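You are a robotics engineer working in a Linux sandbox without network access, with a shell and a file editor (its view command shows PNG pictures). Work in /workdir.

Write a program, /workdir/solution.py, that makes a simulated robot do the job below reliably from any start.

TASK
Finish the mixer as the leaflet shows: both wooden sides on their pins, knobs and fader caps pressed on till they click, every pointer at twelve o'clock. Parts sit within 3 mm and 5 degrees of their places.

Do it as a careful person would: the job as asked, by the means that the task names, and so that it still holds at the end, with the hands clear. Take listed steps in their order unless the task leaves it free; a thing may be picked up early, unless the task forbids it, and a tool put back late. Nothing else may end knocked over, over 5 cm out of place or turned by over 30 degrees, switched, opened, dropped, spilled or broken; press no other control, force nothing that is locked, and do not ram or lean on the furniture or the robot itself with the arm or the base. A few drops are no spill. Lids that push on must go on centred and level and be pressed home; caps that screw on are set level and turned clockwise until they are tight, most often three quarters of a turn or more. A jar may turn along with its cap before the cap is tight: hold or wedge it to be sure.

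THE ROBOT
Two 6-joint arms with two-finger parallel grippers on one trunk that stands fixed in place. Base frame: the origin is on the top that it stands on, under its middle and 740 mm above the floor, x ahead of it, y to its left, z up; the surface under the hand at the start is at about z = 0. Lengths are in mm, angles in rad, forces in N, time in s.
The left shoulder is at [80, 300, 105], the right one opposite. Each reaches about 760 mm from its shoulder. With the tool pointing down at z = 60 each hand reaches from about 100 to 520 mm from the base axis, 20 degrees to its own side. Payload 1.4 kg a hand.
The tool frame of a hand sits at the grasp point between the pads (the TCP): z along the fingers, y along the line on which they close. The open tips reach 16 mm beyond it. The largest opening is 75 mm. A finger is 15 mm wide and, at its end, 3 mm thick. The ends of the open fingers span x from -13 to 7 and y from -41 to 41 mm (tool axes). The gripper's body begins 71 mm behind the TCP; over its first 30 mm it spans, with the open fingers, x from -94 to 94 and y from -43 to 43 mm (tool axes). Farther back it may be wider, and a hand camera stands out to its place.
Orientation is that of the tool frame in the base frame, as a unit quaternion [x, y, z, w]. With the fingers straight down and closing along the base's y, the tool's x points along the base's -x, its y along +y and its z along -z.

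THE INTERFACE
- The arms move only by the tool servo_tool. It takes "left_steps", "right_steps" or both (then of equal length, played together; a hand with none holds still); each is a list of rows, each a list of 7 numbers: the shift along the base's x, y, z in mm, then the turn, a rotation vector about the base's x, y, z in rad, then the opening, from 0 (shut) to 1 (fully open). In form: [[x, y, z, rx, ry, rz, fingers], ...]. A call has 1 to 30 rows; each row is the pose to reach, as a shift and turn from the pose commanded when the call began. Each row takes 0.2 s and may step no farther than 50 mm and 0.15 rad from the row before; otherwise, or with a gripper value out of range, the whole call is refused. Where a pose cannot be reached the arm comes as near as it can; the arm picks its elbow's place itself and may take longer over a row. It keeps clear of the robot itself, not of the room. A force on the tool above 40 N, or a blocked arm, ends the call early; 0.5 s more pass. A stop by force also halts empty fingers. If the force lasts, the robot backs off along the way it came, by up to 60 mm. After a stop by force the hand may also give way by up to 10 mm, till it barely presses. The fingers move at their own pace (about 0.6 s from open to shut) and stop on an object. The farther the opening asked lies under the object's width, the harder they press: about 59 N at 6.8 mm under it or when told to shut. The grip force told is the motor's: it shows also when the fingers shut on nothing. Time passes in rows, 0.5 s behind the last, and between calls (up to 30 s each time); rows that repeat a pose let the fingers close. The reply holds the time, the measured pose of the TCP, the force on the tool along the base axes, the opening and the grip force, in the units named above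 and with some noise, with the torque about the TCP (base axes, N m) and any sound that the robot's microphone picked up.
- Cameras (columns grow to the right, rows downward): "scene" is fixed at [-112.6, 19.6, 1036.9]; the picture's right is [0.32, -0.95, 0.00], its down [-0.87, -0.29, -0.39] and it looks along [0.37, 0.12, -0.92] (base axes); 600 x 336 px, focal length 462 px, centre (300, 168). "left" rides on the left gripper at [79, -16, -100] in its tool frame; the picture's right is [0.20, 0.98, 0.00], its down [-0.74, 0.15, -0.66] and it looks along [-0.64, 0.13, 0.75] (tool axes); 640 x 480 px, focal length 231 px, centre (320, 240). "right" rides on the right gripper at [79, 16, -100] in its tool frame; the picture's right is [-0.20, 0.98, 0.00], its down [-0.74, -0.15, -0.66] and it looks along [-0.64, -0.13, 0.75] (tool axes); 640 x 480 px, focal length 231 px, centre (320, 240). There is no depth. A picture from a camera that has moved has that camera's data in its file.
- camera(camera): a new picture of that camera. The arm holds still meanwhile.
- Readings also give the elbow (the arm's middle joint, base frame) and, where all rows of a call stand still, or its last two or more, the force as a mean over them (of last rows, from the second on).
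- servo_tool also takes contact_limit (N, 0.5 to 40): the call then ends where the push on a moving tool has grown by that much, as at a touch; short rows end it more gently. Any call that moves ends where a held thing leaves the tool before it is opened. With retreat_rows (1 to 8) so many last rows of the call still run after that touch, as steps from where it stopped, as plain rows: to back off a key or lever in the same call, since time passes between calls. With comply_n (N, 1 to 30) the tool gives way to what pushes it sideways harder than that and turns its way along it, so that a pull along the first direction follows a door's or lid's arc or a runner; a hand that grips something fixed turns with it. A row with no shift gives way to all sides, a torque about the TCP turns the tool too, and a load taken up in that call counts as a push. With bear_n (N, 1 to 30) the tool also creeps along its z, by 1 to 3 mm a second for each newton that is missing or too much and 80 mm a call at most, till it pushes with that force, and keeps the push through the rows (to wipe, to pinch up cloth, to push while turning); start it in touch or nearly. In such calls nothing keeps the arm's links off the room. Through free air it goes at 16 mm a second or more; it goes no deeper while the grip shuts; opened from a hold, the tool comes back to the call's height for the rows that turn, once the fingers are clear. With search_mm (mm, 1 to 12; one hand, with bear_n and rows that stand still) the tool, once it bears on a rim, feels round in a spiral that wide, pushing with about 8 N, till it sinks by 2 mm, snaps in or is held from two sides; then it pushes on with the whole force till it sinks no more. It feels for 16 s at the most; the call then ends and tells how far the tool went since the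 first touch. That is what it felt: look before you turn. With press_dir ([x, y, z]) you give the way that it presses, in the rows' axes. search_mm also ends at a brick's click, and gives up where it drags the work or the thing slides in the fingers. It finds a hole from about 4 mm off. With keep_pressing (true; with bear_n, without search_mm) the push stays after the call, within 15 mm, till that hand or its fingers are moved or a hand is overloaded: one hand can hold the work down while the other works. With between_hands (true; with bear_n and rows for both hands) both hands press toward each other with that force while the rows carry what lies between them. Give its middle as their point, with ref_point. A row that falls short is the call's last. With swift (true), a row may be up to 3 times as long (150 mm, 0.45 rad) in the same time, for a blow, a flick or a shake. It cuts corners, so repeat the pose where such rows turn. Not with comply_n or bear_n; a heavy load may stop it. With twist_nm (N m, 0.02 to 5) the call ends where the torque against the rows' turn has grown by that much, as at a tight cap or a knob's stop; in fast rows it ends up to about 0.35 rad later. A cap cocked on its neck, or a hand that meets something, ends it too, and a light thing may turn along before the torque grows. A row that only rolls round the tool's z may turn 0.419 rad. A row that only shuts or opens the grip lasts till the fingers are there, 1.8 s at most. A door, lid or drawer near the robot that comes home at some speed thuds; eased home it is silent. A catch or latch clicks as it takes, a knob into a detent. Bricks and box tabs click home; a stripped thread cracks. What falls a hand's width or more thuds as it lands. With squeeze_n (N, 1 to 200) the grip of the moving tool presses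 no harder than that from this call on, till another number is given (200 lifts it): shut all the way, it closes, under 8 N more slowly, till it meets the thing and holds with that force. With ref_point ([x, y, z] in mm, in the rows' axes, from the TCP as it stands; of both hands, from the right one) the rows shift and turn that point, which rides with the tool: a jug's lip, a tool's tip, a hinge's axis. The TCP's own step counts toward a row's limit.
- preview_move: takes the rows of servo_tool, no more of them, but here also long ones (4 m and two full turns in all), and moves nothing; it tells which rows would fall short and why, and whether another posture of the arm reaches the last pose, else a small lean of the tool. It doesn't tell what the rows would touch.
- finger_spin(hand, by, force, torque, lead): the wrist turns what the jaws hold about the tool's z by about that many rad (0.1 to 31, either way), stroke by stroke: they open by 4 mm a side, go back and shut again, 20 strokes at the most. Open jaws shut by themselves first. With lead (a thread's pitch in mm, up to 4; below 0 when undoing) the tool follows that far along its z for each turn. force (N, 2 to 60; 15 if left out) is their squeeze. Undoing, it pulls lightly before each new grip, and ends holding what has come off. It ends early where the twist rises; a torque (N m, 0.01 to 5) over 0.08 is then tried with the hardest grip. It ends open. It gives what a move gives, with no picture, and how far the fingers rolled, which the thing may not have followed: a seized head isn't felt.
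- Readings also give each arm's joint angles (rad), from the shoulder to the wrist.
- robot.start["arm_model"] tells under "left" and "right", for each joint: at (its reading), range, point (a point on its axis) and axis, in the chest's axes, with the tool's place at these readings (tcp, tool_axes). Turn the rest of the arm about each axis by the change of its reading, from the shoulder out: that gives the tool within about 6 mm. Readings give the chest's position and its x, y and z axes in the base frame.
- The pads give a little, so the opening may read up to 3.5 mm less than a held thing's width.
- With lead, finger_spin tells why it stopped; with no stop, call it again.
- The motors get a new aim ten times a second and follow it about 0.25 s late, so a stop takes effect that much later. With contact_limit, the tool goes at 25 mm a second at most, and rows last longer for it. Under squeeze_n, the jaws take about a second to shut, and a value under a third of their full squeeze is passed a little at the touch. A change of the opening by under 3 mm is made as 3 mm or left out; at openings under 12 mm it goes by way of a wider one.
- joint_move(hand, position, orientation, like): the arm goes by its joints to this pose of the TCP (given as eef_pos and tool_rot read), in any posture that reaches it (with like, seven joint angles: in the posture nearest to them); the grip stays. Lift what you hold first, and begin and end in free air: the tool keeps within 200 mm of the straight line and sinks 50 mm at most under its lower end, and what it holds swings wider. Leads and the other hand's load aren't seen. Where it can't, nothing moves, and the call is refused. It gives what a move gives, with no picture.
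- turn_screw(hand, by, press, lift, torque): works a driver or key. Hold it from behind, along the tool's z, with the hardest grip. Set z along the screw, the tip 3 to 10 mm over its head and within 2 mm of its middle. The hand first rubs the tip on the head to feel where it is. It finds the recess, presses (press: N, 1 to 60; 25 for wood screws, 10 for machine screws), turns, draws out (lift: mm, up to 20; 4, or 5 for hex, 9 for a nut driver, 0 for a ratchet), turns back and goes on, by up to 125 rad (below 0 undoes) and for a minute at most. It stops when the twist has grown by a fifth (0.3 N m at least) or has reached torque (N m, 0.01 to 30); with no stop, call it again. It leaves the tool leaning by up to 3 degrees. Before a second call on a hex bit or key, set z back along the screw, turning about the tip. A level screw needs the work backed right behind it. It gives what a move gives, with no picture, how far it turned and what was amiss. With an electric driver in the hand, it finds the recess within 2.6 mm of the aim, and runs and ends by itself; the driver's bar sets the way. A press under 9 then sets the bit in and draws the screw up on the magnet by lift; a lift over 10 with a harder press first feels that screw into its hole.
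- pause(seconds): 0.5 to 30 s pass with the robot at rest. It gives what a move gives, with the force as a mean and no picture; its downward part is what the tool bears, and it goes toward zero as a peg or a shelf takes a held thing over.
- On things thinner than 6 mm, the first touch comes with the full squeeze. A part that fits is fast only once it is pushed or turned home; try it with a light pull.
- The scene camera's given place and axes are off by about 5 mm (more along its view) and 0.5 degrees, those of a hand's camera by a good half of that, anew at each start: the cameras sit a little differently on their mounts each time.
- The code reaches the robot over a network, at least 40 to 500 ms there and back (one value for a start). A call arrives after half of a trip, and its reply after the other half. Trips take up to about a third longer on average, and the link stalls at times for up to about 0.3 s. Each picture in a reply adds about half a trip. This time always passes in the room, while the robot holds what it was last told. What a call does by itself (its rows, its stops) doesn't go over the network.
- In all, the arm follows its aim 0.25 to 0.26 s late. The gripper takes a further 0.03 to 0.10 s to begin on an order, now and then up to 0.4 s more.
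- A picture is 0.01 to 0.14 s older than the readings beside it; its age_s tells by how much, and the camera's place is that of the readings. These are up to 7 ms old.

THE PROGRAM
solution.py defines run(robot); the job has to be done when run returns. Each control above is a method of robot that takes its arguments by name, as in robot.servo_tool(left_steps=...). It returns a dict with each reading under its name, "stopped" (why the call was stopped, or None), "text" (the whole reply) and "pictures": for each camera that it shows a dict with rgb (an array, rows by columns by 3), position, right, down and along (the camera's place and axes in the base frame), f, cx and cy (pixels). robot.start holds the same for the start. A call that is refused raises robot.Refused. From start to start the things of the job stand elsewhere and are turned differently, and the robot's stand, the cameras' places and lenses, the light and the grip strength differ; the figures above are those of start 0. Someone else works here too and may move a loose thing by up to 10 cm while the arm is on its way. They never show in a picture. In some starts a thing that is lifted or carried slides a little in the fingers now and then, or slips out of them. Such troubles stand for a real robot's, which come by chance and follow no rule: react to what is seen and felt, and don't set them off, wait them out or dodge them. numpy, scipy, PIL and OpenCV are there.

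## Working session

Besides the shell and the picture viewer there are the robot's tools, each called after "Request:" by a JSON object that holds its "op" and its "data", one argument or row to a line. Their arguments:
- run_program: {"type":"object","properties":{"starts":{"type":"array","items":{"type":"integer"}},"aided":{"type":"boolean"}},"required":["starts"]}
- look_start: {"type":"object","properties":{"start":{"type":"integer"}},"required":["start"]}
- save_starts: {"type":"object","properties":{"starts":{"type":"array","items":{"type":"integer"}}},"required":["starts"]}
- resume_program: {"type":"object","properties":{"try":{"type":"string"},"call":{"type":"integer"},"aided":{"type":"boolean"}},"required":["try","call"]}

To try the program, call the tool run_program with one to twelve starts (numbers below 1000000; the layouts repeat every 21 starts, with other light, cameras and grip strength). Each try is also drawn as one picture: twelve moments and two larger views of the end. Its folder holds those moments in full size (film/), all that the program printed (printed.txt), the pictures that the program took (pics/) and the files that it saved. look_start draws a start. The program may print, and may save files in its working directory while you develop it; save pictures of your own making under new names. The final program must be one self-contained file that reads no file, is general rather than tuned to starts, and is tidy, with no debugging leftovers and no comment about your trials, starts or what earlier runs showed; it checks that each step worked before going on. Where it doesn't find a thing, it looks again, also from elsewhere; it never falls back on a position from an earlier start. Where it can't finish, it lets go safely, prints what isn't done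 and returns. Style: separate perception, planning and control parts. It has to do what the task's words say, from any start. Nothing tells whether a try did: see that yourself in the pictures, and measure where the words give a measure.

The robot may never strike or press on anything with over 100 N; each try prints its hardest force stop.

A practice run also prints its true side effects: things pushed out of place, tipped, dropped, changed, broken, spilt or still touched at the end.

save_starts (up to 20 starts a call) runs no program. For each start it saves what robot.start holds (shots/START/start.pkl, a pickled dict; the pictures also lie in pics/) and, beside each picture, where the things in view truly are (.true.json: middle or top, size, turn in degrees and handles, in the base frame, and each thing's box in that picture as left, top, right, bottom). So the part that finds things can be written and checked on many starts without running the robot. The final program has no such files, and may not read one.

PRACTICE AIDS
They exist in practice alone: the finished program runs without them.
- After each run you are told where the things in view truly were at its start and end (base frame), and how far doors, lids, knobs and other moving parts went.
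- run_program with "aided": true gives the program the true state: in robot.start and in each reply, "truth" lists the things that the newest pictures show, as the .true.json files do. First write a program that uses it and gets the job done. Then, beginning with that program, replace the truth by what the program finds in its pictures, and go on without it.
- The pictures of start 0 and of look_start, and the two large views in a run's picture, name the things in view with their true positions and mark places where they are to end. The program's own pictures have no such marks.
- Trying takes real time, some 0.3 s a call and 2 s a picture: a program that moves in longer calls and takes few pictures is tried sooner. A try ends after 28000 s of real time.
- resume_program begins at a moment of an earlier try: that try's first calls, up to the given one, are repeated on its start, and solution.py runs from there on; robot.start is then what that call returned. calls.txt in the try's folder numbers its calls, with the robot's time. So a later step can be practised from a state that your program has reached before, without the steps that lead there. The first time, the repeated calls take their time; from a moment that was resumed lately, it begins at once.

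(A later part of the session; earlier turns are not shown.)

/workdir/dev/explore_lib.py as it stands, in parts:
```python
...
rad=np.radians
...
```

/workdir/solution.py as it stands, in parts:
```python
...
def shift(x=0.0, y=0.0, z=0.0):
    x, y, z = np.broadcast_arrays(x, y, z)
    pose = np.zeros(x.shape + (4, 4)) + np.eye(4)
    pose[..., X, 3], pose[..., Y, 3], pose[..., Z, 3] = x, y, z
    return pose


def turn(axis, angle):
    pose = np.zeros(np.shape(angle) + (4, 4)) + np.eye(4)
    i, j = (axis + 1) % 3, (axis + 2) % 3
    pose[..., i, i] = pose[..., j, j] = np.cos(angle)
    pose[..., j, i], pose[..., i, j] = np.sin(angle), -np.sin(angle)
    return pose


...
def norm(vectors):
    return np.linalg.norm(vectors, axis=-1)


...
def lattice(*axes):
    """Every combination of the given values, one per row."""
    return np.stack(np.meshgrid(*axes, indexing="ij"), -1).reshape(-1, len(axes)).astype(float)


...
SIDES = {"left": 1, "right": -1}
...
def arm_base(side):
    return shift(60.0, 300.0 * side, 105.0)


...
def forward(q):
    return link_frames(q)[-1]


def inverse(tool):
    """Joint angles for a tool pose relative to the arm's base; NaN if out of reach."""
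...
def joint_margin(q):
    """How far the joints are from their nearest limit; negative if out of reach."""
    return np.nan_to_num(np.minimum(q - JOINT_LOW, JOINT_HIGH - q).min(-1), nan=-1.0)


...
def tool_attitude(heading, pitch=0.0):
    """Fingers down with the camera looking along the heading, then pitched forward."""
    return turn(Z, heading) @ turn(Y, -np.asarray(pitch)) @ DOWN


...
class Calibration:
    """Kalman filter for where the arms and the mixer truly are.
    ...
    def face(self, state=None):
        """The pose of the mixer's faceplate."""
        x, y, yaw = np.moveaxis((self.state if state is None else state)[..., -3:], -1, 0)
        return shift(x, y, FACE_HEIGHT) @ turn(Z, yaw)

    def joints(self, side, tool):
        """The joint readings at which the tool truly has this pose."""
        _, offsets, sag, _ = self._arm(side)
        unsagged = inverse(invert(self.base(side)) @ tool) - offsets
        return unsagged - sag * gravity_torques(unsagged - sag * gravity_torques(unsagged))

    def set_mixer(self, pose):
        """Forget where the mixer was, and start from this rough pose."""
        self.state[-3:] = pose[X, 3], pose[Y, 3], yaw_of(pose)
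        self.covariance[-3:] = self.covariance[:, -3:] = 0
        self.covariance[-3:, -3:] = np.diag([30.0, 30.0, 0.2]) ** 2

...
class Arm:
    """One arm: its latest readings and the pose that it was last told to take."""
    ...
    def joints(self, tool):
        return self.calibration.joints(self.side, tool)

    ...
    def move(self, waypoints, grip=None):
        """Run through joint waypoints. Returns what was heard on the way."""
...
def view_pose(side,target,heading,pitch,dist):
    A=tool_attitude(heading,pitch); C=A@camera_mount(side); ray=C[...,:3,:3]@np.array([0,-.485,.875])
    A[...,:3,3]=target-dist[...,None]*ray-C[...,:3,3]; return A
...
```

Request:
{"op": "run_program", "data": {
  "starts": [0,1,2,3,4,6,9,16],
  "aided": true
}}

```text
start 0: the program ran to its end; ended at 201 s after 90 calls; force stops 0; side effects: none; picture: runs/013_start0/film.png
truly, at the start (base frame, mm): mixer middle [351.0, 87.0, 31.0], turned -89.0 degrees; walnut side panel middle [294.0, 243.0, 27.0], turned -90.0 degrees; walnut side panel middle [197.0, -29.0, 27.0], turned -175.0 degrees; red mixer knob middle [276.0, 321.0, 9.0], turned 143.0 degrees; red mixer knob middle [265.0, -239.0, 9.0], turned 38.0 degrees; red mixer knob middle [419.0, 375.0, 9.0], turned 169.0 degrees; red mixer knob middle [124.0, -181.0, 9.0], turned 9.0 degrees; blue mixer knob middle [339.0, 361.0, 9.0], turned -157.0 degrees; blue mixer knob middle [462.0, -94.0, 9.0], turned -134.0 degrees; blue mixer knob middle [332.0, -238.0, 9.0], turned 19.0 degrees; blue mixer knob middle [371.0, 314.0, 9.0], turned 164.0 degrees; yellow mixer knob middle [276.0, -102.0, 9.0], turned -39.0 degrees; white fader cap middle [185.0, 433.0, 7.0], turned 145.0 degrees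; white fader cap middle [392.0, -222.0, 7.0], turned 157.0 degrees; white fader cap middle [167.0, 240.0, 7.0], turned -101.0 degrees; white fader cap middle [403.0, -101.0, 7.0], turned 80.0 degrees
truly, at the end (base frame, mm): mixer middle [351.0, 87.0, 31.0], turned -89.0 degrees; walnut side panel middle [294.0, 243.0, 27.0], turned -90.0 degrees; walnut side panel middle [197.0, -29.0, 27.0], turned -175.0 degrees; red mixer knob middle [276.0, 321.0, 9.0], turned 143.0 degrees; red mixer knob middle [265.0, -239.0, 9.0], turned 38.0 degrees; red mixer knob middle [419.0, 375.0, 9.0], turned 169.0 degrees; red mixer knob middle [124.0, -181.0, 9.0], turned 9.0 degrees; blue mixer knob middle [339.0, 361.0, 9.0], turned -157.0 degrees; blue mixer knob middle [462.0, -94.0, 9.0], turned -134.0 degrees; blue mixer knob middle [332.0, -238.0, 9.0], turned 19.0 degrees; blue mixer knob middle [371.0, 314.0, 9.0], turned 164.0 degrees; yellow mixer knob middle [276.0, -102.0, 9.0], turned -39.0 degrees; white fader cap middle [185.0, 433.0, 7.0], turned 145.0 degrees; white fader cap middle [392.0, -222.0, 7.0], turned 157.0 degrees; white fader cap middle [167.0, 240.0, 7.0], turned -101.0 degrees; white fader cap middle [403.0, -101.0, 7.0], turned 80.0 degrees
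left 198
[  0.     0.26 190.     0.     0.  ] 0 143 [-25.92  29.36 -15.14  -9.87   2.03  -0.14] 0.53
[ -1.4    0.87 190.   -50.   -50.  ] 0 82 [  9.97 -15.59   6.46   6.5    2.46   0.21] 0.35
[ -0.7    0.87 300.   -50.     0.  ] 131 131 [ 2.79  2.95 -1.88 -0.4  -0.39  0.36] 0.03
[ -0.7    0.87 190.     0.   -50.  ] 100 100 [ 1.39  0.85 -3.37  0.79  0.57  0.09] 0.03
[  0.     0.87 240.   -50.    50.  ] 11 99 [-8.44  7.4  -0.32  0.1  -0.45 -3.74] 0.41
[  0.7    0.87 190.    50.    50.  ] 96 96 [ 3.93 -2.06  2.92 -0.35 -0.85  0.99] 0.03
[  0.7    0.87 240.   -50.    50.  ] 116 116 [-3.83 -3.26  3.29 -1.18 -0.93 -0.47] 0.03
[  1.4    0.87 190.    50.    50.  ] 101 101 [-2.24  1.55  1.14 -0.67  0.13 -0.47] 0.03
right 124
[  0.     0.52 190.     0.     0.  ] 0 115 [-79.31 -59.91  -9.87  19.95  -9.56 -10.97] 0.25
[ -0.7    0.87 300.   -50.   -50.  ] 35 35 [ -4.91 -10.    -9.06   2.81   3.24  -1.55] 0.21
[ -0.7    0.52 190.   -50.    50.  ] 98 98 [ 2.22  4.52 -2.52  1.08 -0.67 -0.99] 0.02
[ -0.7    0.87 190.    50.   -50.  ] 85 85 [ 2.97  1.93 -1.   -1.91  0.31  0.18] 0.02
[  0.     0.87 300.   -50.   -50.  ] 71 71 [ 6.45 -7.04  1.83  0.37 -0.84 -1.03] 0.02
[  0.7    0.87 190.   -50.     0.  ] 114 114 [ 0.12 -5.46 -2.05  1.   -0.75 -0.9 ] 0.02
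[  0.7    0.52 190.    50.   -50.  ] 130 130 [-4.35 -0.36 -2.26 -1.11  0.15  0.72] 0.02
[  0.7    0.87 300.   -50.   -50.  ] 72 72 [-2.19 -3.04  3.06  0.8  -2.44 -1.91] 0.02

start 1: the program ran to its end; ended at 225 s after 90 calls; force stops 0; side effects: none; picture: runs/013_start1/film.png
truly, at the start (base frame, mm): mixer middle [327.0, 20.0, 31.0], turned -90.0 degrees; walnut side panel middle [252.0, 171.0, 27.0], turned -91.0 degrees; walnut side panel middle [518.0, -253.0, 27.0], turned 94.0 degrees; red mixer knob middle [150.0, 98.0, 9.0], turned 51.0 degrees; red mixer knob middle [338.0, -246.0, 9.0], turned -104.0 degrees; red mixer knob middle [135.0, 31.0, 9.0], turned 161.0 degrees; blue mixer knob middle [372.0, 300.0, 9.0], turned 54.0 degrees; blue mixer knob middle [327.0, -135.0, 9.0], turned 154.0 degrees; blue mixer knob middle [190.0, -235.0, 9.0], turned -96.0 degrees; blue mixer knob middle [369.0, 213.0, 9.0], turned -164.0 degrees; yellow mixer knob middle [274.0, -149.0, 9.0], turned -30.0 degrees; white fader cap middle [294.0, 364.0, 7.0], turned 12.0 degrees; white fader cap middle [420.0, -172.0, 7.0], turned -5.0 degrees; white fader cap middle [282.0, 216.0, 7.0], turned -5.0 degrees; white fader cap middle [460.0, -134.0, 7.0], turned 29.0 degrees; green fader cap middle [280.0, 263.0, 7.0], turned 12.0 degrees
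truly, at the end (base frame, mm): mixer middle [327.0, 20.0, 31.0], turned -90.0 degrees; walnut side panel middle [252.0, 171.0, 27.0], turned -91.0 degrees; walnut side panel middle [518.0, -253.0, 27.0], turned 94.0 degrees; red mixer knob middle [150.0, 98.0, 9.0], turned 51.0 degrees; red mixer knob middle [338.0, -246.0, 9.0], turned -104.0 degrees; red mixer knob middle [245.0, 348.0, 9.0], turned -1.0 degrees; red mixer knob middle [135.0, 31.0, 9.0], turned 161.0 degrees; blue mixer knob middle [372.0, 300.0, 9.0], turned 54.0 degrees; blue mixer knob middle [327.0, -135.0, 9.0], turned 154.0 degrees; blue mixer knob middle [190.0, -235.0, 9.0], turned -96.0 degrees; blue mixer knob middle [369.0, 213.0, 9.0], turned -164.0 degrees; yellow mixer knob middle [274.0, -149.0, 9.0], turned -30.0 degrees; white fader cap middle [294.0, 364.0, 7.0], turned 12.0 degrees; white fader cap middle [420.0, -172.0, 7.0], turned -5.0 degrees; white fader cap middle [282.0, 216.0, 7.0], turned -5.0 degrees; white fader cap middle [460.0, -134.0, 7.0], turned 29.0 degrees
left 183
[  0.     0.26 190.     0.     0.  ] 0 136 [-59.05  -5.95 -12.18  -7.93  -3.21   0.65] 0.38
[ -1.4    0.87 190.   -50.   -50.  ] 0 78 [  5.52 -14.07   7.07   5.45   2.07  -0.29] 0.3
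[ -0.7    0.87 300.     0.    50.  ] 109 109 [ 4.02  9.97  2.54 -1.17  1.31 -1.65] 0.03
[ -0.7    0.87 190.     0.     0.  ] 129 129 [ 0.77 -0.64 -2.13  0.79  1.09  0.32] 0.03
[  0.     0.87 300.   -50.    50.  ] 0 100 [-6.47 12.29  6.56 -2.45  0.86 -4.16] 0.34
[  0.7    0.87 190.     0.     0.  ] 126 126 [-2.37 -9.81 -1.47  1.26 -1.64  1.12] 0.03
[  0.7    0.87 300.   -50.     0.  ] 74 74 [-1.99 -4.79  2.75 -0.37  0.14  0.73] 0.03
[  1.4    0.87 190.    50.    50.  ] 94 94 [-0.63  0.59  2.26 -0.11  0.54  0.08] 0.03
right 163
[  0.     0.26 190.     0.     0.  ] 0 147 [ 74.53  77.73   7.03 -26.18  -7.91   7.4 ] 0.27
[ -1.4    0.52 190.     0.   -50.  ] 87 87 [-4.29 -4.9   1.75  1.04 -2.95  1.51] 0.02
[ -0.7    0.87 300.   -50.   -50.  ] 0 68 [-15.39  14.    -5.13  -4.68  -2.24   3.58] 0.25
[ -0.7    0.87 190.    50.    50.  ] 103 103 [ 0.23 -0.51 -1.41  1.9  -0.45 -0.33] 0.02
[  0.     0.87 190.   -50.   -50.  ] 89 89 [ 4.03 -4.19  2.95 -0.15  0.33  0.38] 0.02
[  0.7    0.87 190.    50.    50.  ] 108 108 [-0.68  2.44  0.78  0.85  0.07 -0.  ] 0.03
[  0.7    0.87 300.   -50.   -50.  ] 83 83 [-6.19 -0.16  2.7   0.82 -2.04 -0.55] 0.02
[  1.4    0.87 190.   -50.    50.  ] 116 116 [-3.69 -2.52 -2.62  1.12 -0.49 -0.18] 0.03

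start 2: the program ran to its end; ended at 215 s after 89 calls; force stops 0; side effects: none; picture: runs/013_start2/film.png
truly, at the start (base frame, mm): mixer middle [321.0, -134.0, 31.0], turned -89.0 degrees; walnut side panel middle [321.0, 39.0, 27.0], turned -98.0 degrees; walnut side panel middle [325.0, -283.0, 27.0], turned -89.0 degrees; red mixer knob middle [99.0, 1.0, 9.0], turned 57.0 degrees; red mixer knob middle [420.0, -395.0, 9.0], turned -104.0 degrees; red mixer knob middle [318.0, 233.0, 9.0], turned -152.0 degrees; red mixer knob middle [179.0, -189.0, 9.0], turned 85.0 degrees; blue mixer knob middle [336.0, 181.0, 9.0], turned 98.0 degrees; blue mixer knob middle [342.0, -323.0, 9.0], turned -46.0 degrees; blue mixer knob middle [434.0, 127.0, 9.0], turned -122.0 degrees; yellow mixer knob middle [265.0, -340.0, 9.0], turned -30.0 degrees; white fader cap middle [300.0, 142.0, 7.0], turned 74.0 degrees; white fader cap middle [310.0, -433.0, 7.0], turned 20.0 degrees; white fader cap middle [166.0, 20.0, 7.0], turned -77.0 degrees; white fader cap middle [424.0, -336.0, 7.0], turned 29.0 degrees; green fader cap middle [453.0, 9.0, 7.0], turned 163.0 degrees
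truly, at the end (base frame, mm): mixer middle [321.0, -134.0, 31.0], turned -89.0 degrees; walnut side panel middle [321.0, 39.0, 27.0], turned -98.0 degrees; walnut side panel middle [325.0, -283.0, 27.0], turned -89.0 degrees; red mixer knob middle [99.0, 1.0, 9.0], turned 57.0 degrees; red mixer knob middle [420.0, -395.0, 9.0], turned -104.0 degrees; red mixer knob middle [318.0, 233.0, 9.0], turned -152.0 degrees; red mixer knob middle [179.0, -189.0, 9.0], turned 85.0 degrees; blue mixer knob middle [336.0, 181.0, 9.0], turned 98.0 degrees; blue mixer knob middle [342.0, -323.0, 9.0], turned -46.0 degrees; blue mixer knob middle [193.0, -413.0, 9.0], turned 108.0 degrees; blue mixer knob middle [434.0, 127.0, 9.0], turned -122.0 degrees; yellow mixer knob middle [265.0, -340.0, 9.0], turned -30.0 degrees; white fader cap middle [300.0, 142.0, 7.0], turned 74.0 degrees; white fader cap middle [310.0, -433.0, 7.0], turned 20.0 degrees; white fader cap middle [166.0, 20.0, 7.0], turned -77.0 degrees; white fader cap middle [424.0, -336.0, 7.0], turned 29.0 degrees
left 117
[  0.     0.52 190.     0.     0.  ] 0 140 [ 22.94 -28.37  -9.64   6.35   3.87   9.21] 0.4
[ -0.7    0.87 300.    50.    50.  ] 5 113 [-5.82  5.54 -3.74  0.07 -0.91 -4.32] 0.31
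[ -0.7    0.52 190.    50.    50.  ] 147 147 [-0.69 -3.18 -2.53  1.24  0.16 -0.23] 0.03
[ -0.7    0.87 190.   -50.    50.  ] 129 129 [ 0.2   0.12  1.18 -0.03  0.83 -0.09] 0.03
[  0.     0.87 300.   -50.    50.  ] 91 91 [ 1.13  3.34 -0.55  0.26 -0.97 -0.11] 0.03
[  0.7    0.87 190.    50.    50.  ] 107 107 [ 2.47  0.55  3.42 -0.87 -0.11  0.49] 0.03
[  0.7    0.52 240.   -50.     0.  ] 123 123 [ 0.19 -0.03  0.15 -0.31  0.14  0.16] 0.03
[  0.7    0.87 300.   -50.    50.  ] 65 65 [-1.09  0.1  -0.5  -0.18  0.04 -0.45] 0.03
right 217
[  0.     0.26 190.     0.     0.  ] 0 111 [-31.9   10.6  -26.66   0.5    2.23   0.75] 0.23
[ -1.4    0.87 190.    50.   -50.  ] 75 75 [ 7.18 -2.92  3.66  0.4   0.31  0.26] 0.02
[  0.     0.87 300.   -50.    50.  ] 11 13 [-14.42 -21.12 -24.07  45.41 -11.7   -1.74] 0.19
[  0.     0.87 190.   -50.     0.  ] 40 40 [-5.69 -2.71 -3.81  0.53  0.3  -1.69] 0.26
[  0.     0.87 190.    50.   -50.  ] 78 78 [ 2.17 -2.28  4.65 -0.8   0.08  0.48] 0.02
[  0.     0.87 300.     0.   -50.  ] 34 34 [-9.69  1.1  -3.58  0.47 -0.94 -2.4 ] 0.19
[  0.7    0.87 300.    50.     0.  ] 65 65 [-0.96 -0.65  0.42  0.24 -0.81  0.31] 0.02
[  1.4    0.87 190.   -50.    50.  ] 73 73 [ 0.68  1.31  3.54 -1.03 -0.21  0.06] 0.02

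start 3: the program crashed; ended at 90 s after 35 calls; force stops 0; side effects: none; picture: runs/013_start3/film.png
truly, at the start (base frame, mm): mixer middle [256.0, 265.0, 31.0], turned -93.0 degrees; walnut side panel middle [408.0, 624.0, 27.0], turned 93.0 degrees; walnut side panel middle [183.0, 15.0, 27.0], turned 13.0 degrees; red mixer knob middle [317.0, 466.0, 9.0], turned -151.0 degrees; red mixer knob middle [391.0, 24.0, 9.0], turned -118.0 degrees; red mixer knob middle [307.0, 507.0, 9.0], turned -64.0 degrees; red mixer knob middle [239.0, 59.0, 9.0], turned 152.0 degrees; blue mixer knob middle [406.0, 557.0, 9.0], turned -139.0 degrees; blue mixer knob middle [381.0, 85.0, 9.0], turned -67.0 degrees; blue mixer knob middle [225.0, -109.0, 9.0], turned 180.0 degrees; blue mixer knob middle [478.0, 526.0, 9.0], turned -11.0 degrees; yellow mixer knob middle [297.0, 61.0, 9.0], turned -66.0 degrees; white fader cap middle [99.0, 550.0, 7.0], turned 67.0 degrees; white fader cap middle [346.0, -29.0, 7.0], turned 134.0 degrees; white fader cap middle [250.0, 526.0, 7.0], turned -91.0 degrees; white fader cap middle [448.0, 264.0, 7.0], turned -69.0 degrees
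truly, at the end (base frame, mm): mixer middle [256.0, 265.0, 31.0], turned -93.0 degrees; walnut side panel middle [408.0, 624.0, 27.0], turned 93.0 degrees; walnut side panel middle [183.0, 15.0, 27.0], turned 13.0 degrees; red mixer knob middle [317.0, 466.0, 9.0], turned -151.0 degrees; red mixer knob middle [391.0, 24.0, 9.0], turned -118.0 degrees; red mixer knob middle [307.0, 507.0, 9.0], turned -64.0 degrees; red mixer knob middle [239.0, 59.0, 9.0], turned 152.0 degrees; blue mixer knob middle [381.0, 85.0, 9.0], turned -67.0 degrees; blue mixer knob middle [225.0, -109.0, 9.0], turned 180.0 degrees; blue mixer knob middle [478.0, 526.0, 9.0], turned -11.0 degrees; yellow mixer knob middle [297.0, 61.0, 9.0], turned -66.0 degrees; white fader cap middle [346.0, -29.0, 7.0], turned 134.0 degrees; white fader cap middle [448.0, 264.0, 7.0], turned -69.0 degrees; green fader cap middle [263.0, 446.0, 7.0], turned -110.0 degrees; modular synthesiser middle [419.0, -470.0, 72.0], turned -90.0 degrees; red patch lead middle [293.0, -226.0, 2.0]
left 176
[  0.   0. 190.   0.   0.] 0 145 [ 17.63 -28.84 -23.26   4.61   0.57   0.46] 0.31
[ -0.7    0.52 190.    50.    50.  ] 0 132 [14.91 25.39  1.27 -4.69  1.08 -1.26] 0.34
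[ -1.4   0.  190.  -50.  -50. ] 107 107 [ 1.74 -2.05  0.41  0.03 -0.4   0.68] 0.03
Traceback (most recent call last):
  File "solution.py", line 520, in run
    a.settle(Q[i]); v=snap(a,'cal'); t=time.process_time()
    ~~~~~~~~^^^^^^
  File "solution.py", line 484, in settle
    self.move(np.vstack([waypoints, self.shaken(waypoints[-1], np.linspace(3, 0.5, 12))]), grip)
    ~~~~~~~~~^^^^^^^^^^^^^^^^^^^^^^^^^^^^^^^^^^^^^^^^^^^^^^^^^^^^^^^^^^^^^^^^^^^^^^^^^^^^^^^^^^^
  File "solution.py", line 471, in move
    raise Fault(reply["stopped"] or "the arm fell short")
<run_path>.Fault: the arm fell short

start 4: the program crashed; ended at 93 s after 37 calls; force stops 0; side effects: none; picture: runs/013_start4/film.png
truly, at the start (base frame, mm): mixer middle [279.0, 365.0, 31.0], turned -1.0 degrees; walnut side panel middle [101.0, 569.0, 27.0], turned -4.0 degrees; walnut side panel middle [435.0, 64.0, 27.0], turned 100.0 degrees; red mixer knob middle [209.0, 621.0, 9.0], turned -142.0 degrees; red mixer knob middle [219.0, 116.0, 9.0], turned -114.0 degrees; red mixer knob middle [331.0, 703.0, 9.0], turned 172.0 degrees; red mixer knob middle [124.0, 131.0, 9.0], turned 119.0 degrees; blue mixer knob middle [231.0, 510.0, 9.0], turned -91.0 degrees; blue mixer knob middle [473.0, 163.0, 9.0], turned 163.0 degrees; blue mixer knob middle [252.0, 1.0, 9.0], turned 100.0 degrees; blue mixer knob middle [345.0, 630.0, 9.0], turned -78.0 degrees; white fader cap middle [153.0, 534.0, 7.0], turned -99.0 degrees; white fader cap middle [380.0, 131.0, 7.0], turned -92.0 degrees; white fader cap middle [272.0, 515.0, 7.0], turned -99.0 degrees; white fader cap middle [434.0, 201.0, 7.0], turned -170.0 degrees; green fader cap middle [391.0, 565.0, 7.0], turned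 95.0 degrees
truly, at the end (base frame, mm): mixer middle [279.0, 365.0, 31.0], turned -1.0 degrees; walnut side panel middle [101.0, 569.0, 27.0], turned -4.0 degrees; walnut side panel middle [435.0, 64.0, 27.0], turned 100.0 degrees; red mixer knob middle [209.0, 621.0, 9.0], turned -142.0 degrees; red mixer knob middle [219.0, 116.0, 9.0], turned -114.0 degrees; red mixer knob middle [331.0, 703.0, 9.0], turned 172.0 degrees; blue mixer knob middle [231.0, 510.0, 9.0], turned -91.0 degrees; blue mixer knob middle [473.0, 163.0, 9.0], turned 163.0 degrees; blue mixer knob middle [252.0, 1.0, 9.0], turned 100.0 degrees; blue mixer knob middle [345.0, 630.0, 9.0], turned -78.0 degrees; yellow mixer knob middle [288.0, 108.0, 9.0], turned -106.0 degrees; white fader cap middle [153.0, 534.0, 7.0], turned -99.0 degrees; white fader cap middle [380.0, 131.0, 7.0], turned -92.0 degrees; white fader cap middle [272.0, 515.0, 7.0], turned -99.0 degrees; white fader cap middle [434.0, 201.0, 7.0], turned -170.0 degrees; green fader cap middle [391.0, 565.0, 7.0], turned 95.0 degrees
left 196
[  0.   0. 190.   0.   0.] 0 136 [ 29.97 -44.35 -35.09   0.64   7.33  -1.71] 0.33
[ -1.4    0.87 190.    50.   -50.  ] 41 61 [ 19.64 -23.52  10.99   4.12   3.58  -2.08] 0.23
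[ -1.4   0.  190.  -50.  -50. ] 122 122 [-11.99  -4.9   -0.1    0.71  -0.88   0.13] 0.03
[ -0.7    0.87 190.    50.   -50.  ] 69 69 [ 2.11 -3.33 -6.28  1.76  1.02  2.3 ] 0.03
Traceback (most recent call last):
  File "solution.py", line 520, in run
    a.settle(Q[i]); v=snap(a,'cal'); t=time.process_time()
    ~~~~~~~~^^^^^^
  File "solution.py", line 484, in settle
    self.move(np.vstack([waypoints, self.shaken(waypoints[-1], np.linspace(3, 0.5, 12))]), grip)
    ~~~~~~~~~^^^^^^^^^^^^^^^^^^^^^^^^^^^^^^^^^^^^^^^^^^^^^^^^^^^^^^^^^^^^^^^^^^^^^^^^^^^^^^^^^^^
  File "solution.py", line 471, in move
    raise Fault(reply["stopped"] or "the arm fell short")
<run_path>.Fault: the arm fell short

start 6: the program crashed; ended at 119 s after 44 calls; force stops 0; side effects: none; picture: runs/013_start6/film.png
truly, at the start (base frame, mm): mixer middle [288.0, -211.0, 31.0], turned 176.0 degrees; walnut side panel middle [194.0, -60.0, 27.0], turned 80.0 degrees; walnut side panel middle [286.0, -347.0, 27.0], turned -86.0 degrees; red mixer knob middle [215.0, 36.0, 9.0], turned -87.0 degrees; red mixer knob middle [361.0, -582.0, 9.0], turned -1.0 degrees; red mixer knob middle [399.0, 92.0, 9.0], turned -95.0 degrees; red mixer knob middle [246.0, -394.0, 9.0], turned -167.0 degrees; blue mixer knob middle [282.0, 57.0, 9.0], turned -169.0 degrees; blue mixer knob middle [288.0, -448.0, 9.0], turned -68.0 degrees; blue mixer knob middle [121.0, -491.0, 9.0], turned 65.0 degrees; blue mixer knob middle [348.0, -61.0, 9.0], turned 32.0 degrees; yellow mixer knob middle [348.0, -495.0, 9.0], turned 80.0 degrees; white fader cap middle [231.0, 80.0, 7.0], turned -80.0 degrees; white fader cap middle [398.0, -496.0, 7.0], turned -5.0 degrees; white fader cap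 middle [393.0, -38.0, 7.0], turned -108.0 degrees; green fader cap middle [368.0, 7.0, 7.0], turned 120.0 degrees
truly, at the end (base frame, mm): mixer middle [288.0, -211.0, 31.0], turned 176.0 degrees; walnut side panel middle [194.0, -60.0, 27.0], turned 80.0 degrees; walnut side panel middle [286.0, -347.0, 27.0], turned -86.0 degrees; red mixer knob middle [361.0, -582.0, 9.0], turned -1.0 degrees; red mixer knob middle [399.0, 92.0, 9.0], turned -95.0 degrees; red mixer knob middle [246.0, -394.0, 9.0], turned -167.0 degrees; blue mixer knob middle [288.0, -448.0, 9.0], turned -68.0 degrees; blue mixer knob middle [121.0, -491.0, 9.0], turned 65.0 degrees; yellow mixer knob middle [348.0, -495.0, 9.0], turned 80.0 degrees; white fader cap middle [398.0, -496.0, 7.0], turned -5.0 degrees; white fader cap middle [393.0, -38.0, 7.0], turned -108.0 degrees; white fader cap middle [499.0, -490.0, 7.0], turned -141.0 degrees; green fader cap middle [368.0, 7.0, 7.0], turned 120.0 degrees; green patch lead middle [293.0, -650.0, 2.0]; green patch plug middle [405.0, -631.0, 5.0], turned 90.0 degrees; green patch plug middle [405.0, -669.0, 5.0], turned 90.0 degrees
left 94
[  0.     0.87 190.     0.     0.  ] 0 117 [ 34.42  22.64 -13.34   4.33   9.63  10.9 ] 0.44
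[ -0.7    0.87 300.   -50.    50.  ] 71 71 [ 8.16  0.26 -5.13  0.49  2.04  1.  ] 0.03
[ -0.7    0.87 300.    50.   -50.  ] 68 68 [11.06 11.91  2.6  -3.53 -8.26  5.01] 0.03
[ -0.7    0.87 190.   -50.   -50.  ] 0 112 [-7.71  1.79  0.13  6.86  1.41 -2.69] 0.37
[  0.     0.87 300.   -50.    50.  ] 0 85 [ 9.98  3.94 -5.46 -2.65 -1.06  3.15] 0.3
[  0.     0.52 190.   -50.     0.  ] 148 148 [-15.14  -6.3   -2.17  -0.39   1.52  -3.13] 0.03
[  0.7    0.87 190.   -50.    50.  ] 40 108 [ 0.61 -6.45  1.71 -1.65 -2.84 -0.77] 0.38
Traceback (most recent call last):
  File "solution.py", line 520, in run
    a.settle(Q[i]); v=snap(a,'cal'); t=time.process_time()
    ~~~~~~~~^^^^^^
  File "solution.py", line 484, in settle
    self.move(np.vstack([waypoints, self.shaken(waypoints[-1], np.linspace(3, 0.5, 12))]), grip)
    ~~~~~~~~~^^^^^^^^^^^^^^^^^^^^^^^^^^^^^^^^^^^^^^^^^^^^^^^^^^^^^^^^^^^^^^^^^^^^^^^^^^^^^^^^^^^
  File "solution.py", line 471, in move
    raise Fault(reply["stopped"] or "the arm fell short")
<run_path>.Fault: the arm fell short

start 9: the program ran to its end; ended at 209 s after 89 calls; force stops 0; side effects: none; picture: runs/013_start9/film.png
truly, at the start (base frame, mm): mixer middle [322.0, -409.0, 31.0], turned -89.0 degrees; walnut side panel middle [253.0, -247.0, 27.0], turned -87.0 degrees; walnut side panel middle [243.0, -578.0, 27.0], turned -87.0 degrees; red mixer knob middle [268.0, -703.0, 9.0], turned 135.0 degrees; red mixer knob middle [410.0, -160.0, 9.0], turned -169.0 degrees; red mixer knob middle [92.0, -592.0, 9.0], turned 143.0 degrees; blue mixer knob middle [270.0, -143.0, 9.0], turned 87.0 degrees; blue mixer knob middle [382.0, -643.0, 9.0], turned 120.0 degrees; blue mixer knob middle [135.0, -678.0, 9.0], turned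 -67.0 degrees; blue mixer knob middle [306.0, -147.0, 9.0], turned -100.0 degrees; yellow mixer knob middle [228.0, -685.0, 9.0], turned -89.0 degrees; white fader cap middle [429.0, -741.0, 7.0], turned -131.0 degrees; white fader cap middle [296.0, -187.0, 7.0], turned -121.0 degrees; white fader cap middle [446.0, -604.0, 7.0], turned -6.0 degrees; green fader cap middle [456.0, -253.0, 7.0], turned -65.0 degrees; band t-shirt middle [317.0, 63.0, 30.0], its own corners (two of the hem, then the upper outer ends) [[211.0, 104.0, 3.0], [310.0, -4.0, 1.0], [320.0, 22.0, 1.0], [282.0, 144.0, 1.0]], the middle of its top edge [396.0, 50.0, 4.0], 19% lying open
truly, at the end (base frame, mm): mixer middle [322.0, -409.0, 31.0], turned -89.0 degrees; walnut side panel middle [253.0, -247.0, 27.0], turned -87.0 degrees; walnut side panel middle [243.0, -578.0, 27.0], turned -87.0 degrees; red mixer knob middle [268.0, -703.0, 9.0], turned 135.0 degrees; red mixer knob middle [92.0, -592.0, 9.0], turned 143.0 degrees; blue mixer knob middle [270.0, -143.0, 9.0], turned 87.0 degrees; blue mixer knob middle [382.0, -643.0, 9.0], turned 120.0 degrees; blue mixer knob middle [135.0, -678.0, 9.0], turned -67.0 degrees; blue mixer knob middle [306.0, -147.0, 9.0], turned -100.0 degrees; yellow mixer knob middle [228.0, -685.0, 9.0], turned -89.0 degrees; white fader cap middle [233.0, -76.0, 7.0], turned 158.0 degrees; white fader cap middle [429.0, -741.0, 7.0], turned -131.0 degrees; white fader cap middle [446.0, -604.0, 7.0], turned -6.0 degrees; green fader cap middle [456.0, -253.0, 7.0], turned -65.0 degrees; mixer leaflet middle [610.0, -498.0, 133.0], turned -95.0 degrees; band t-shirt middle [317.0, 63.0, 30.0], its own corners (two of the hem, then the upper outer ends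) [[211.0, 104.0, 3.0], [310.0, -4.0, 1.0], [320.0, 22.0, 1.0], [282.0, 144.0, 1.0]], the middle of its top edge [396.0, 50.0, 4.0], 19% lying open
left 6
[  0.     0.87 240.     0.    50.  ] 0 96 [  0.3  -68.47  -7.75  11.27  -9.06  23.88] 0.22
[  0.     0.87 300.    50.    50.  ] 90 90 [-0.58  2.82 -2.89 -0.71 -2.12 -0.65] 0.03
[  0.     0.87 300.     0.    50.  ] 77 77 [-1.38 -0.65  0.87 -0.33  0.22 -0.07] 0.03
[  0.     0.87 240.   -50.    50.  ] 73 73 [ 0.21 -1.49 -0.21 -0.04 -0.41  0.41] 0.03
[  0.     0.87 240.   -50.    50.  ] 75 75 [ 0.21 -1.75 -0.61  0.24 -0.3   0.98] 0.03
[  0.     0.87 240.   -50.    50.  ] 80 80 [-0.76  1.07 -0.85  0.33 -1.13 -0.59] 0.03
[  0.     0.87 300.   -50.    50.  ] 62 62 [ 0.03  0.81  1.44 -0.    0.59  0.32] 0.03
[  0.     0.87 300.   -50.     0.  ] 92 92 [-0.29  2.08 -0.01 -0.16 -0.27  0.  ] 0.03
right 222
[  0.   0. 190.   0.   0.] 0 154 [ 36.11 -25.03  25.11  16.64  13.46  -5.68] 0.27
[ -1.4    0.52 190.   -50.     0.  ] 47 117 [-1.95 11.16 -6.52  2.31 -5.51  1.41] 0.25
[ -0.7    0.87 190.   -50.    50.  ] 103 103 [-8.02  3.84 -0.7  -1.37 -1.34 -1.38] 0.02
[  0.     0.87 240.     0.    50.  ] 94 94 [-5.88  0.07  1.62 -0.85  3.2  -0.45] 0.02
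[  0.     0.87 190.     0.     0.  ] 67 67 [10.52 -4.98  0.13  1.02 -5.7   2.65] 0.02
[  0.     0.87 240.   -50.   -50.  ] 82 82 [ 2.41 15.06  2.48 -1.71  4.6  -0.99] 0.03
[  1.4   0.  190.  -50.   50. ] 148 148 [-2.74 -8.25 -1.07 -1.32  1.12 -0.73] 0.02
[  1.4    0.87 190.    50.    50.  ] 99 99 [-6.51  1.73  3.4  -2.17  1.85 -0.24] 0.02

start 16: the program crashed; ended at 90 s after 37 calls; force stops 0; side effects: none; picture: runs/013_start16/film.png
truly, at the start (base frame, mm): mixer middle [261.0, 96.0, 31.0], turned 96.0 degrees; walnut side panel middle [570.0, 322.0, 27.0], turned 92.0 degrees; walnut side panel middle [311.0, -73.0, 27.0], turned -92.0 degrees; red mixer knob middle [250.0, 311.0, 9.0], turned -42.0 degrees; red mixer knob middle [241.0, -231.0, 9.0], turned -24.0 degrees; red mixer knob middle [391.0, 360.0, 9.0], turned -72.0 degrees; red mixer knob middle [127.0, -58.0, 9.0], turned -127.0 degrees; blue mixer knob middle [414.0, 411.0, 9.0], turned -125.0 degrees; blue mixer knob middle [335.0, -145.0, 9.0], turned -54.0 degrees; blue mixer knob middle [336.0, 308.0, 9.0], turned -118.0 degrees; yellow mixer knob middle [224.0, -140.0, 9.0], turned -52.0 degrees; white fader cap middle [211.0, 405.0, 7.0], turned -135.0 degrees; white fader cap middle [287.0, -172.0, 7.0], turned -49.0 degrees; white fader cap middle [205.0, 292.0, 7.0], turned -13.0 degrees; white fader cap middle [441.0, -31.0, 7.0], turned -127.0 degrees; green fader cap middle [423.0, 211.0, 7.0], turned 46.0 degrees
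truly, at the end (base frame, mm): mixer middle [261.0, 96.0, 31.0], turned 96.0 degrees; walnut side panel middle [570.0, 322.0, 27.0], turned 92.0 degrees; walnut side panel middle [311.0, -73.0, 27.0], turned -92.0 degrees; red mixer knob middle [250.0, 311.0, 9.0], turned -42.0 degrees; red mixer knob middle [241.0, -231.0, 9.0], turned -24.0 degrees; red mixer knob middle [391.0, 360.0, 9.0], turned -72.0 degrees; red mixer knob middle [127.0, -58.0, 9.0], turned -127.0 degrees; blue mixer knob middle [414.0, 411.0, 9.0], turned -125.0 degrees; blue mixer knob middle [94.0, -150.0, 9.0], turned -173.0 degrees; blue mixer knob middle [336.0, 308.0, 9.0], turned -118.0 degrees; yellow mixer knob middle [224.0, -140.0, 9.0], turned -52.0 degrees; white fader cap middle [211.0, 405.0, 7.0], turned -135.0 degrees; white fader cap middle [287.0, -172.0, 7.0], turned -49.0 degrees; white fader cap middle [205.0, 292.0, 7.0], turned -13.0 degrees; white fader cap middle [441.0, -31.0, 7.0], turned -127.0 degrees; green fader cap middle [423.0, 211.0, 7.0], turned 46.0 degrees
left 225
[  0.     0.26 190.     0.     0.  ] 0 145 [-29.88  28.47 -41.35  -9.45  -0.94   2.58] 0.31
[ -1.4    0.87 190.   -50.   -50.  ] 101 101 [-12.82  32.21  14.83  -2.83  -1.21  -0.22] 0.03
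[ -1.4   0.  190.  -50.  -50. ] 102 102 [ 6.48 -0.51 -0.57  1.19 -0.54 -0.34] 0.03
[  0.     0.87 300.    50.    50.  ] 139 139 [ 4.62 -5.82 -5.11  2.32 -1.32  0.49] 0.03
Traceback (most recent call last):
  File "solution.py", line 520, in run
    a.settle(Q[i]); v=snap(a,'cal'); t=time.process_time()
    ~~~~~~~~^^^^^^
  File "solution.py", line 484, in settle
    self.move(np.vstack([waypoints, self.shaken(waypoints[-1], np.linspace(3, 0.5, 12))]), grip)
    ~~~~~~~~~^^^^^^^^^^^^^^^^^^^^^^^^^^^^^^^^^^^^^^^^^^^^^^^^^^^^^^^^^^^^^^^^^^^^^^^^^^^^^^^^^^^
  File "solution.py", line 471, in move
    raise Fault(reply["stopped"] or "the arm fell short")
<run_path>.Fault: the arm fell short
```

```bash
cd /workdir; ls runs/013_start3 | head -20; tail -5 runs/013_start3/calls.txt | cut -c1-600; tail -3 runs/013_start16/calls.txt | cut -c1-600; tail -3 runs/013_start6/calls.txt | cut -c1-600
```

```text
calls.txt
film
film.png
pics
printed.txt
solution.py
survey.pkl
31 80.6 s servo_tool
32 81.0 s camera
33 86.3 s servo_tool
34 86.6 s camera
35 90.2 s servo_tool
35 88.7 s servo_tool
36 88.9 s camera
37 90.1 s servo_tool
42 116.0 s servo_tool
43 116.6 s camera
44 118.5 s servo_tool
```

```bash
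cd /workdir; cat > tmp/q1.py <<'E'
import sys; exec(open('/workdir/solution.py').read())
for st,c,yaw,n in((3,[256,265,31],-93,3),(4,[279,365,31],-1,4),(6,[288,-211,31],176,7),(16,[261,96,31],96,4)):
    cal=Calibration(); cal.set_mixer(shift(*c)@turn(Z,rad(yaw))); side=1
    c=cal.face()[:3,3]; b=c-arm_base(side)[:3,3]; az=np.arctan2(b[1],b[0])
    G=lattice(rad([-80,-40,0,40,80]),rad([0,15,30,50]),[190,240,300],[-50,0,50],[-50,0,50])
    P=view_pose(side,c+np.c_[G[:,3:],0*G[:,0]],az+G[:,0],G[:,1],G[:,2]); Q=cal.joints(side,P)
    okk=(joint_margin(Q)>.12)&((G[:,2]<250)|(G[:,1]>.6)); G,Q=G[okk],Q[okk]
    ch=[np.argmin(abs(G[:,0])*100+G[:,1]*100+G[:,2]+norm(G[:,3:]))]
    for i in range(7): ch.append(np.argmax(norm((Q[:,None]-Q[ch])*[2,1,1,1,1,.5]).min(1)))
    ch=[ch[0]]+sorted(ch[1:],key=lambda i:Q[i,5])
    print(st)
    for k,i in enumerate(ch): print('*' if k==n else ' ',Q[i],forward(Q[i])[:3,3])
E
python3 tmp/q1.py; cat dev/explore_lib.py | head -40
```

```text
3
  [-0.15  0.04  1.75  1.35  0.   -0.03] [236.68 -33.9   28.44]
  [ 0.27 -0.24  1.98  1.17 -0.47 -1.09] [247.06  26.58  36.92]
  [-0.83 -0.17  1.94  1.36  0.   -0.74] [ 154.14 -124.87   28.44]
* [ 0.66 -1.02  2.47  1.02 -0.61 -0.62] [158.23  30.11  28.45]
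  [ 0.05 -1.08  2.41  0.95 -0.17 -0.15] [164.53 -14.22  52.11]
  [-0.61 -1.01  2.4   0.92  0.33  0.29] [164.53 -64.22  52.11]
  [ 0.52 -0.3   2.05  1.4  -0.    0.7 ] [151.98  55.25  28.44]
  [-1.37 -1.03  2.43  1.33  0.79  1.02] [108.23 -69.89  28.45]
4
  [ 0.31  0.15  1.63  1.36  0.   -0.03] [254.86  84.23  28.44]
  [ 0.59 -0.01  1.91  1.39 -0.86 -1.76] [258.57  54.32  28.45]
  [-0.26 -0.19  1.97  1.37  0.   -0.85] [194.17 -16.98  28.44]
  [ 0.49 -0.61  2.37  0.74 -0.65 -0.68] [235.74  38.41  28.45]
* [ 1.19 -0.95  2.46  1.   -0.64 -0.68] [128.47 111.56  28.45]
  [-0.12 -0.8   2.47  0.64  0.31  0.27] [228.47  11.56  28.45]
  [ 0.92 -0.09  1.88  1.35 -0.    0.77] [156.29 153.66  28.44]
  [-0.86 -0.91  2.2   1.39  0.77  0.96] [136.94 -20.42  80.5 ]
6
  [-1.13  0.36  1.57  0.34 -0.01 -0.01] [ 219.29 -471.27   28.45]
  [-0.76  0.13  1.59  0.92 -0.75 -0.89] [ 219.05 -330.58   80.5 ]
  [-0.77  0.87  0.47  1.29 -0.74 -0.88] [ 319.05 -430.58   80.5 ]
  [-1.09  0.67  1.06  0.69 -0.56 -0.55] [ 196.86 -524.96   28.45]
  [-1.24 -0.27  2.02  0.52  0.06  0.05] [ 125.61 -334.71   80.5 ]
  [-1.23  0.83  0.63  1.17  0.04  0.07] [ 182.17 -500.15   36.92]
  [-1.43  0.32  1.56  0.66  0.69  0.76] [ 145.79 -436.17   28.45]
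* [-1.64  0.69  0.77  1.26  0.79  1.01] [  56.69 -497.93   80.5 ]
16
  [-0.77  0.04  1.71  1.13 -0.01 -0.03] [ 218.36 -209.89   35.84]
  [-0.55  0.05  1.84  1.33 -0.87 -1.68] [ 180.8  -226.31   28.45]
  [-1.25  0.28  1.47  1.39  0.   -0.94] [ 134.61 -291.25   28.44]
  [ 0.19 -0.85  2.22  1.19 -0.69 -0.76] [157.65 -54.1   80.5 ]
* [-0.62 -1.21  2.4   1.09 -0.13 -0.11] [ 96.52 -89.96  52.11]
  [-1.19 -0.68  2.44  0.55  0.3   0.27] [ 128.91 -219.85   28.45]
  [-1.71 -0.88  2.23  1.17  0.66  0.7 ] [  57.65 -154.1    80.5 ]
  [-1.04 -0.01  1.91  1.34  0.87  1.69] [ 213.53 -169.83   28.45]
import numpy as np, pickle, time
from scipy.spatial.transform import Rotation as Rot
np.set_printoptions(precision=3,suppress=True,linewidth=150)
DOWN=np.array([[-1.,0,0],[0,1,0],[0,0,-1]])
def Rz(a): return Rot.from_euler('z',a).as_matrix()
def Ry(a): return Rot.from_euler('y',a).as_matrix()
def Rx(a): return Rot.from_euler('x',a).as_matrix()
rad=np.radians
SIDE={'left':1.,'right':-1.}
LO=np.array([-2.583,-1.536,0.30,-1.536,-1.536,-2.059]); HI=np.array([2.583,2.059,3.054,1.536,1.536,2.059])
def qread(h,a):
    s=SIDE[h]; return np.array([-s*a[0],a[1],a[3],a[4],s*(a[5]-np.pi/2),s*a[6]])
def fk(h,q,full=False):
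    b=np.array([60,300*SIDE[h],105.]); R1=Rz(q[0]); sh=b+R1@[20,0,0]
    R2=R1@Ry(q[1]); el=sh+R2@[0,0,264]; R3=R2@Ry(q[2]-np.pi/2); j4=el+R3@[245,0,60]
    R4=R3@Ry(q[3]-np.pi/2); w=j4+R4@[0,0,-74]; R5=R4@Rx(q[4]); R6=R5@Rz(q[5]); p=w+R6@[-44,0,-166.3]
    if full: return p,R6@DOWN,np.array([b,sh,el,j4,w,w]),np.array([R1[:,2],R1[:,1],R1[:,1],R1[:,1],R4[:,0],R5[:,2]])
    return p,R6@DOWN
def jac(h,q):
    p,R,P,A=fk(h,q,True); return np.vstack([np.cross(A,p-P).T,A.T])
def ik(h,p,R):
    R6=R@DOWN; w=np.array(p)-R6@[-44,0,-166.3]-[60,300*SIDE[h],105]
    q1=np.arctan2(w[1],w[0]); th,q5,q6=Rot.from_matrix(Rz(-q1)@R6).as_euler('YXZ')
    r=np.hypot(w[0],w[1])-20+74*np.sin(th); z=w[2]+74*np.cos(th)
    L=np.hypot(245,60); c=(r*r+z*z-264**2-L*L)/(2*264*L)
    if abs(c)>1: return None
    e=np.arccos(c); q2=np.arctan2(r,z)-np.arctan2(L*np.sin(e),264+L*np.cos(e)); q3=e+np.arctan2(60,245)
    return np.array([q1,q2,q3,th+np.pi-q2-q3,q5,q6])
def ok(q,m=0.03): return q is not None and (q>LO+m).all() and (q<HI-m).all()
def tool(yaw,pitch=0,roll=0): return Rz(rad(yaw))@Ry(-rad(pitch))@Rx(rad(roll))@DOWN
class X:
    def __init__(s,robot):
        s.r=robot; s.last=robot.start; s.grip={'left':1.,'right':1.}; s.log=[('start',{},{k:v for k,v in robot.start.items()})]
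        s.cmd={h:s.pose(h) for h in SIDE}
    def call(s,name,**kw):
        r=getattr(s.r,name)(**kw); s.log.append((name,kw,dict(r),dict(s.cmd)))
        if 'left_eef_pos' in r: s.last=r
        return r
    def pose(s,h):
        return np.array(s.last[h+'_eef_pos']),Rot.from_quat(s.last[h+'_tool_rot']).as_matrix()
```

```bash
cd /workdir; cat > dev/s2.py <<'E'

import pickle,time
np.set_printoptions(precision=2,suppress=True,linewidth=150)
def run(robot):
    cal=Calibration(); arms=[Arm(robot,n,cal) for n in SIDES]
    ring_q=lambda sw,r,z,p: inverse(turn(Z,sw)@shift(r,0,z-105)@tool_attitude(0,p))
    park=lambda a: ring_q(a.side*.6,220,230,rad(25))
    for a in arms: a.move([ring_q(a.q[0],290,300,rad(30)),park(a)],grip=0)
    a=arms[0]; print(park(a), ring_q(0,290,300,rad(30)), ring_q(0,200,165,rad(8)))
    def prev(q):
        P=forward(q); row=np.r_[P[:3,3]-a.aim[:3,3],Rotation.from_matrix(P[:3,:3]@a.aim[:3,:3].T).as_rotvec(),0]
        try: r=robot.preview_move(left_steps=[row.tolist()])
        except robot.Refused as e: return {'text':'REF '+str(e)}
        return r
    for q in ([0.66,-1.02,2.47,1.02,-0.61,-0.62],[1.19,-0.95,2.46,1.,-0.64,-0.68],[-0.62,-1.21,2.4,1.09,-0.13,-0.11],[-1.64,0.69,0.77,1.26,0.79,1.01],[0.19,-0.85,2.22,1.19,-0.69,-0.76]):
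        r=prev(np.array(q)); print(q,{k:v for k,v in r.items() if k!='pictures'})
    out=[]
    for sw in (0,-1.2,1.2):
      for z in (19,120):
        for r in (60,90,120,150,180):
            for hd in (0,1.5):
                q=inverse(turn(Z,sw)@shift(r,0,z-105)@tool_attitude(hd,0))
                if joint_margin(q)<0: print(sw,z,r,hd,'lim',q); continue
                print(sw,z,r,hd,q,prev(q)['text'][:150])
E
cat src/[a-f]_*.py dev/s2.py > solution.py
```

```text
(no output)
```

Request:
{"op": "run_program", "data": {
  "starts": [0],
  "aided": true
}}

```text
start 0: the program ran to its end; ended at 9 s after 64 calls; force stops 0; side effects: none; picture: runs/014_start0/film.png
truly, at the start (base frame, mm): mixer middle [351.0, 87.0, 31.0], turned -89.0 degrees; walnut side panel middle [294.0, 243.0, 27.0], turned -90.0 degrees; walnut side panel middle [197.0, -29.0, 27.0], turned -175.0 degrees; red mixer knob middle [276.0, 321.0, 9.0], turned 143.0 degrees; red mixer knob middle [265.0, -239.0, 9.0], turned 38.0 degrees; red mixer knob middle [419.0, 375.0, 9.0], turned 169.0 degrees; red mixer knob middle [124.0, -181.0, 9.0], turned 9.0 degrees; blue mixer knob middle [339.0, 361.0, 9.0], turned -157.0 degrees; blue mixer knob middle [462.0, -94.0, 9.0], turned -134.0 degrees; blue mixer knob middle [332.0, -238.0, 9.0], turned 19.0 degrees; blue mixer knob middle [371.0, 314.0, 9.0], turned 164.0 degrees; yellow mixer knob middle [276.0, -102.0, 9.0], turned -39.0 degrees; white fader cap middle [185.0, 433.0, 7.0], turned 145.0 degrees; white fader cap middle [392.0, -222.0, 7.0], turned 157.0 degrees; white fader cap middle [167.0, 240.0, 7.0], turned -101.0 degrees; white fader cap middle [403.0, -101.0, 7.0], turned 80.0 degrees
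truly, at the end (base frame, mm): mixer middle [351.0, 87.0, 31.0], turned -89.0 degrees; walnut side panel middle [294.0, 243.0, 27.0], turned -90.0 degrees; walnut side panel middle [197.0, -29.0, 27.0], turned -175.0 degrees; red mixer knob middle [276.0, 321.0, 9.0], turned 143.0 degrees; red mixer knob middle [265.0, -239.0, 9.0], turned 38.0 degrees; red mixer knob middle [419.0, 375.0, 9.0], turned 169.0 degrees; red mixer knob middle [124.0, -181.0, 9.0], turned 9.0 degrees; blue mixer knob middle [339.0, 361.0, 9.0], turned -157.0 degrees; blue mixer knob middle [462.0, -94.0, 9.0], turned -134.0 degrees; blue mixer knob middle [332.0, -238.0, 9.0], turned 19.0 degrees; blue mixer knob middle [371.0, 314.0, 9.0], turned 164.0 degrees; yellow mixer knob middle [276.0, -102.0, 9.0], turned -39.0 degrees; white fader cap middle [185.0, 433.0, 7.0], turned 145.0 degrees; white fader cap middle [392.0, -222.0, 7.0], turned 157.0 degrees; white fader cap middle [167.0, 240.0, 7.0], turned -101.0 degrees; white fader cap middle [403.0, -101.0, 7.0], turned 80.0 degrees
2  -0.18  2.01  1.31 -0.   -0.  ] every row is in reach
-1.2 120 180 1.5 [-0.96 -0.32  2.11  1.35 -0.    1.26] every row is in reach
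1.2 19 60 0 [ 1.2  -0.66  2.69  1.12 -0.    0.  ] left hand would fall short: row 1 (row 1: the arm would meet the robot's body; short by 93.0 mm and 0.244 rad; no clear posture reaches the last pose 
1.2 19 60 1.5 [ 1.81 -0.83  2.73  1.23  0.    0.89] left hand would fall short: row 1 (row 1: the arm would meet the robot's body; short by 74.0 mm and 0.559 rad; no clear posture reaches the last pose 
1.2 19 90 0 [ 1.2  -0.5   2.62  1.02 -0.    0.  ] left hand would fall short: row 1 (row 1: the arm would meet the robot's body; short by 85.0 mm and 0.244 rad; no clear posture reaches the last pose 
1.2 19 90 1.5 [ 1.64 -0.67  2.69  1.12  0.    1.06] left hand would fall short: row 1 (row 1: the arm would meet the robot's body; short by 49.0 mm and 0.401 rad; no clear posture reaches the last pose 
1.2 19 120 0 [ 1.2  -0.35  2.54  0.95 -0.    0.  ] left hand would fall short: row 1 (row 1: the arm would meet the robot's body; short by 70.0 mm and 0.209 rad; no clear posture reaches the last pose 
1.2 19 120 1.5 [ 1.54 -0.51  2.63  1.03  0.    1.16] every row is in reach
1.2 19 150 0 [ 1.2  -0.21  2.45  0.91 -0.    0.  ] left hand would fall short: row 1 (row 1: the arm would meet the robot's body; short by 44.0 mm and 0.122 rad; no clear posture reaches the last pose 
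1.2 19 150 1.5 [ 1.48 -0.37  2.55  0.96  0.    1.22] every row is in reach
1.2 19 180 0 [ 1.2  -0.09  2.35  0.89 -0.    0.  ] every row is in reach
1.2 19 180 1.5 [ 1.44 -0.24  2.47  0.91  0.    1.26] every row is in reach
1.2 120 60 0 [ 1.2  -0.67  2.29  1.52 -0.    0.  ] left hand would fall short: row 1 (row 1: the arm would meet the robot's body; short by 23.0 mm and 0.087 rad; no clear posture reaches the last pose 
1.2 120 60 1.5 lim [ 1.81 -0.78  2.32  1.6   0.    0.89]
1.2 120 90 0 [ 1.2  -0.54  2.24  1.45 -0.    0.  ] every row is in reach
1.2 120 90 1.5 [ 1.64 -0.67  2.29  1.53  0.    1.06] every row is in reach
1.2 120 120 0 [ 1.2  -0.42  2.17  1.39 -0.    0.  ] every row is in reach
1.2 120 120 1.5 [ 1.54 -0.56  2.24  1.45  0.    1.16] every row is in reach
1.2 120 150 0 [ 1.2  -0.3   2.1   1.34 -0.    0.  ] every row is in reach
1.2 120 150 1.5 [ 1.48 -0.44  2.19  1.4   0.    1.22] every row is in reach
1.2 120 180 0 [ 1.2  -0.18  2.01  1.31 -0.    0.  ] every row is in reach
1.2 120 180 1.5 [ 1.44 -0.32  2.11  1.35  0.    1.26] every row is in reach
```

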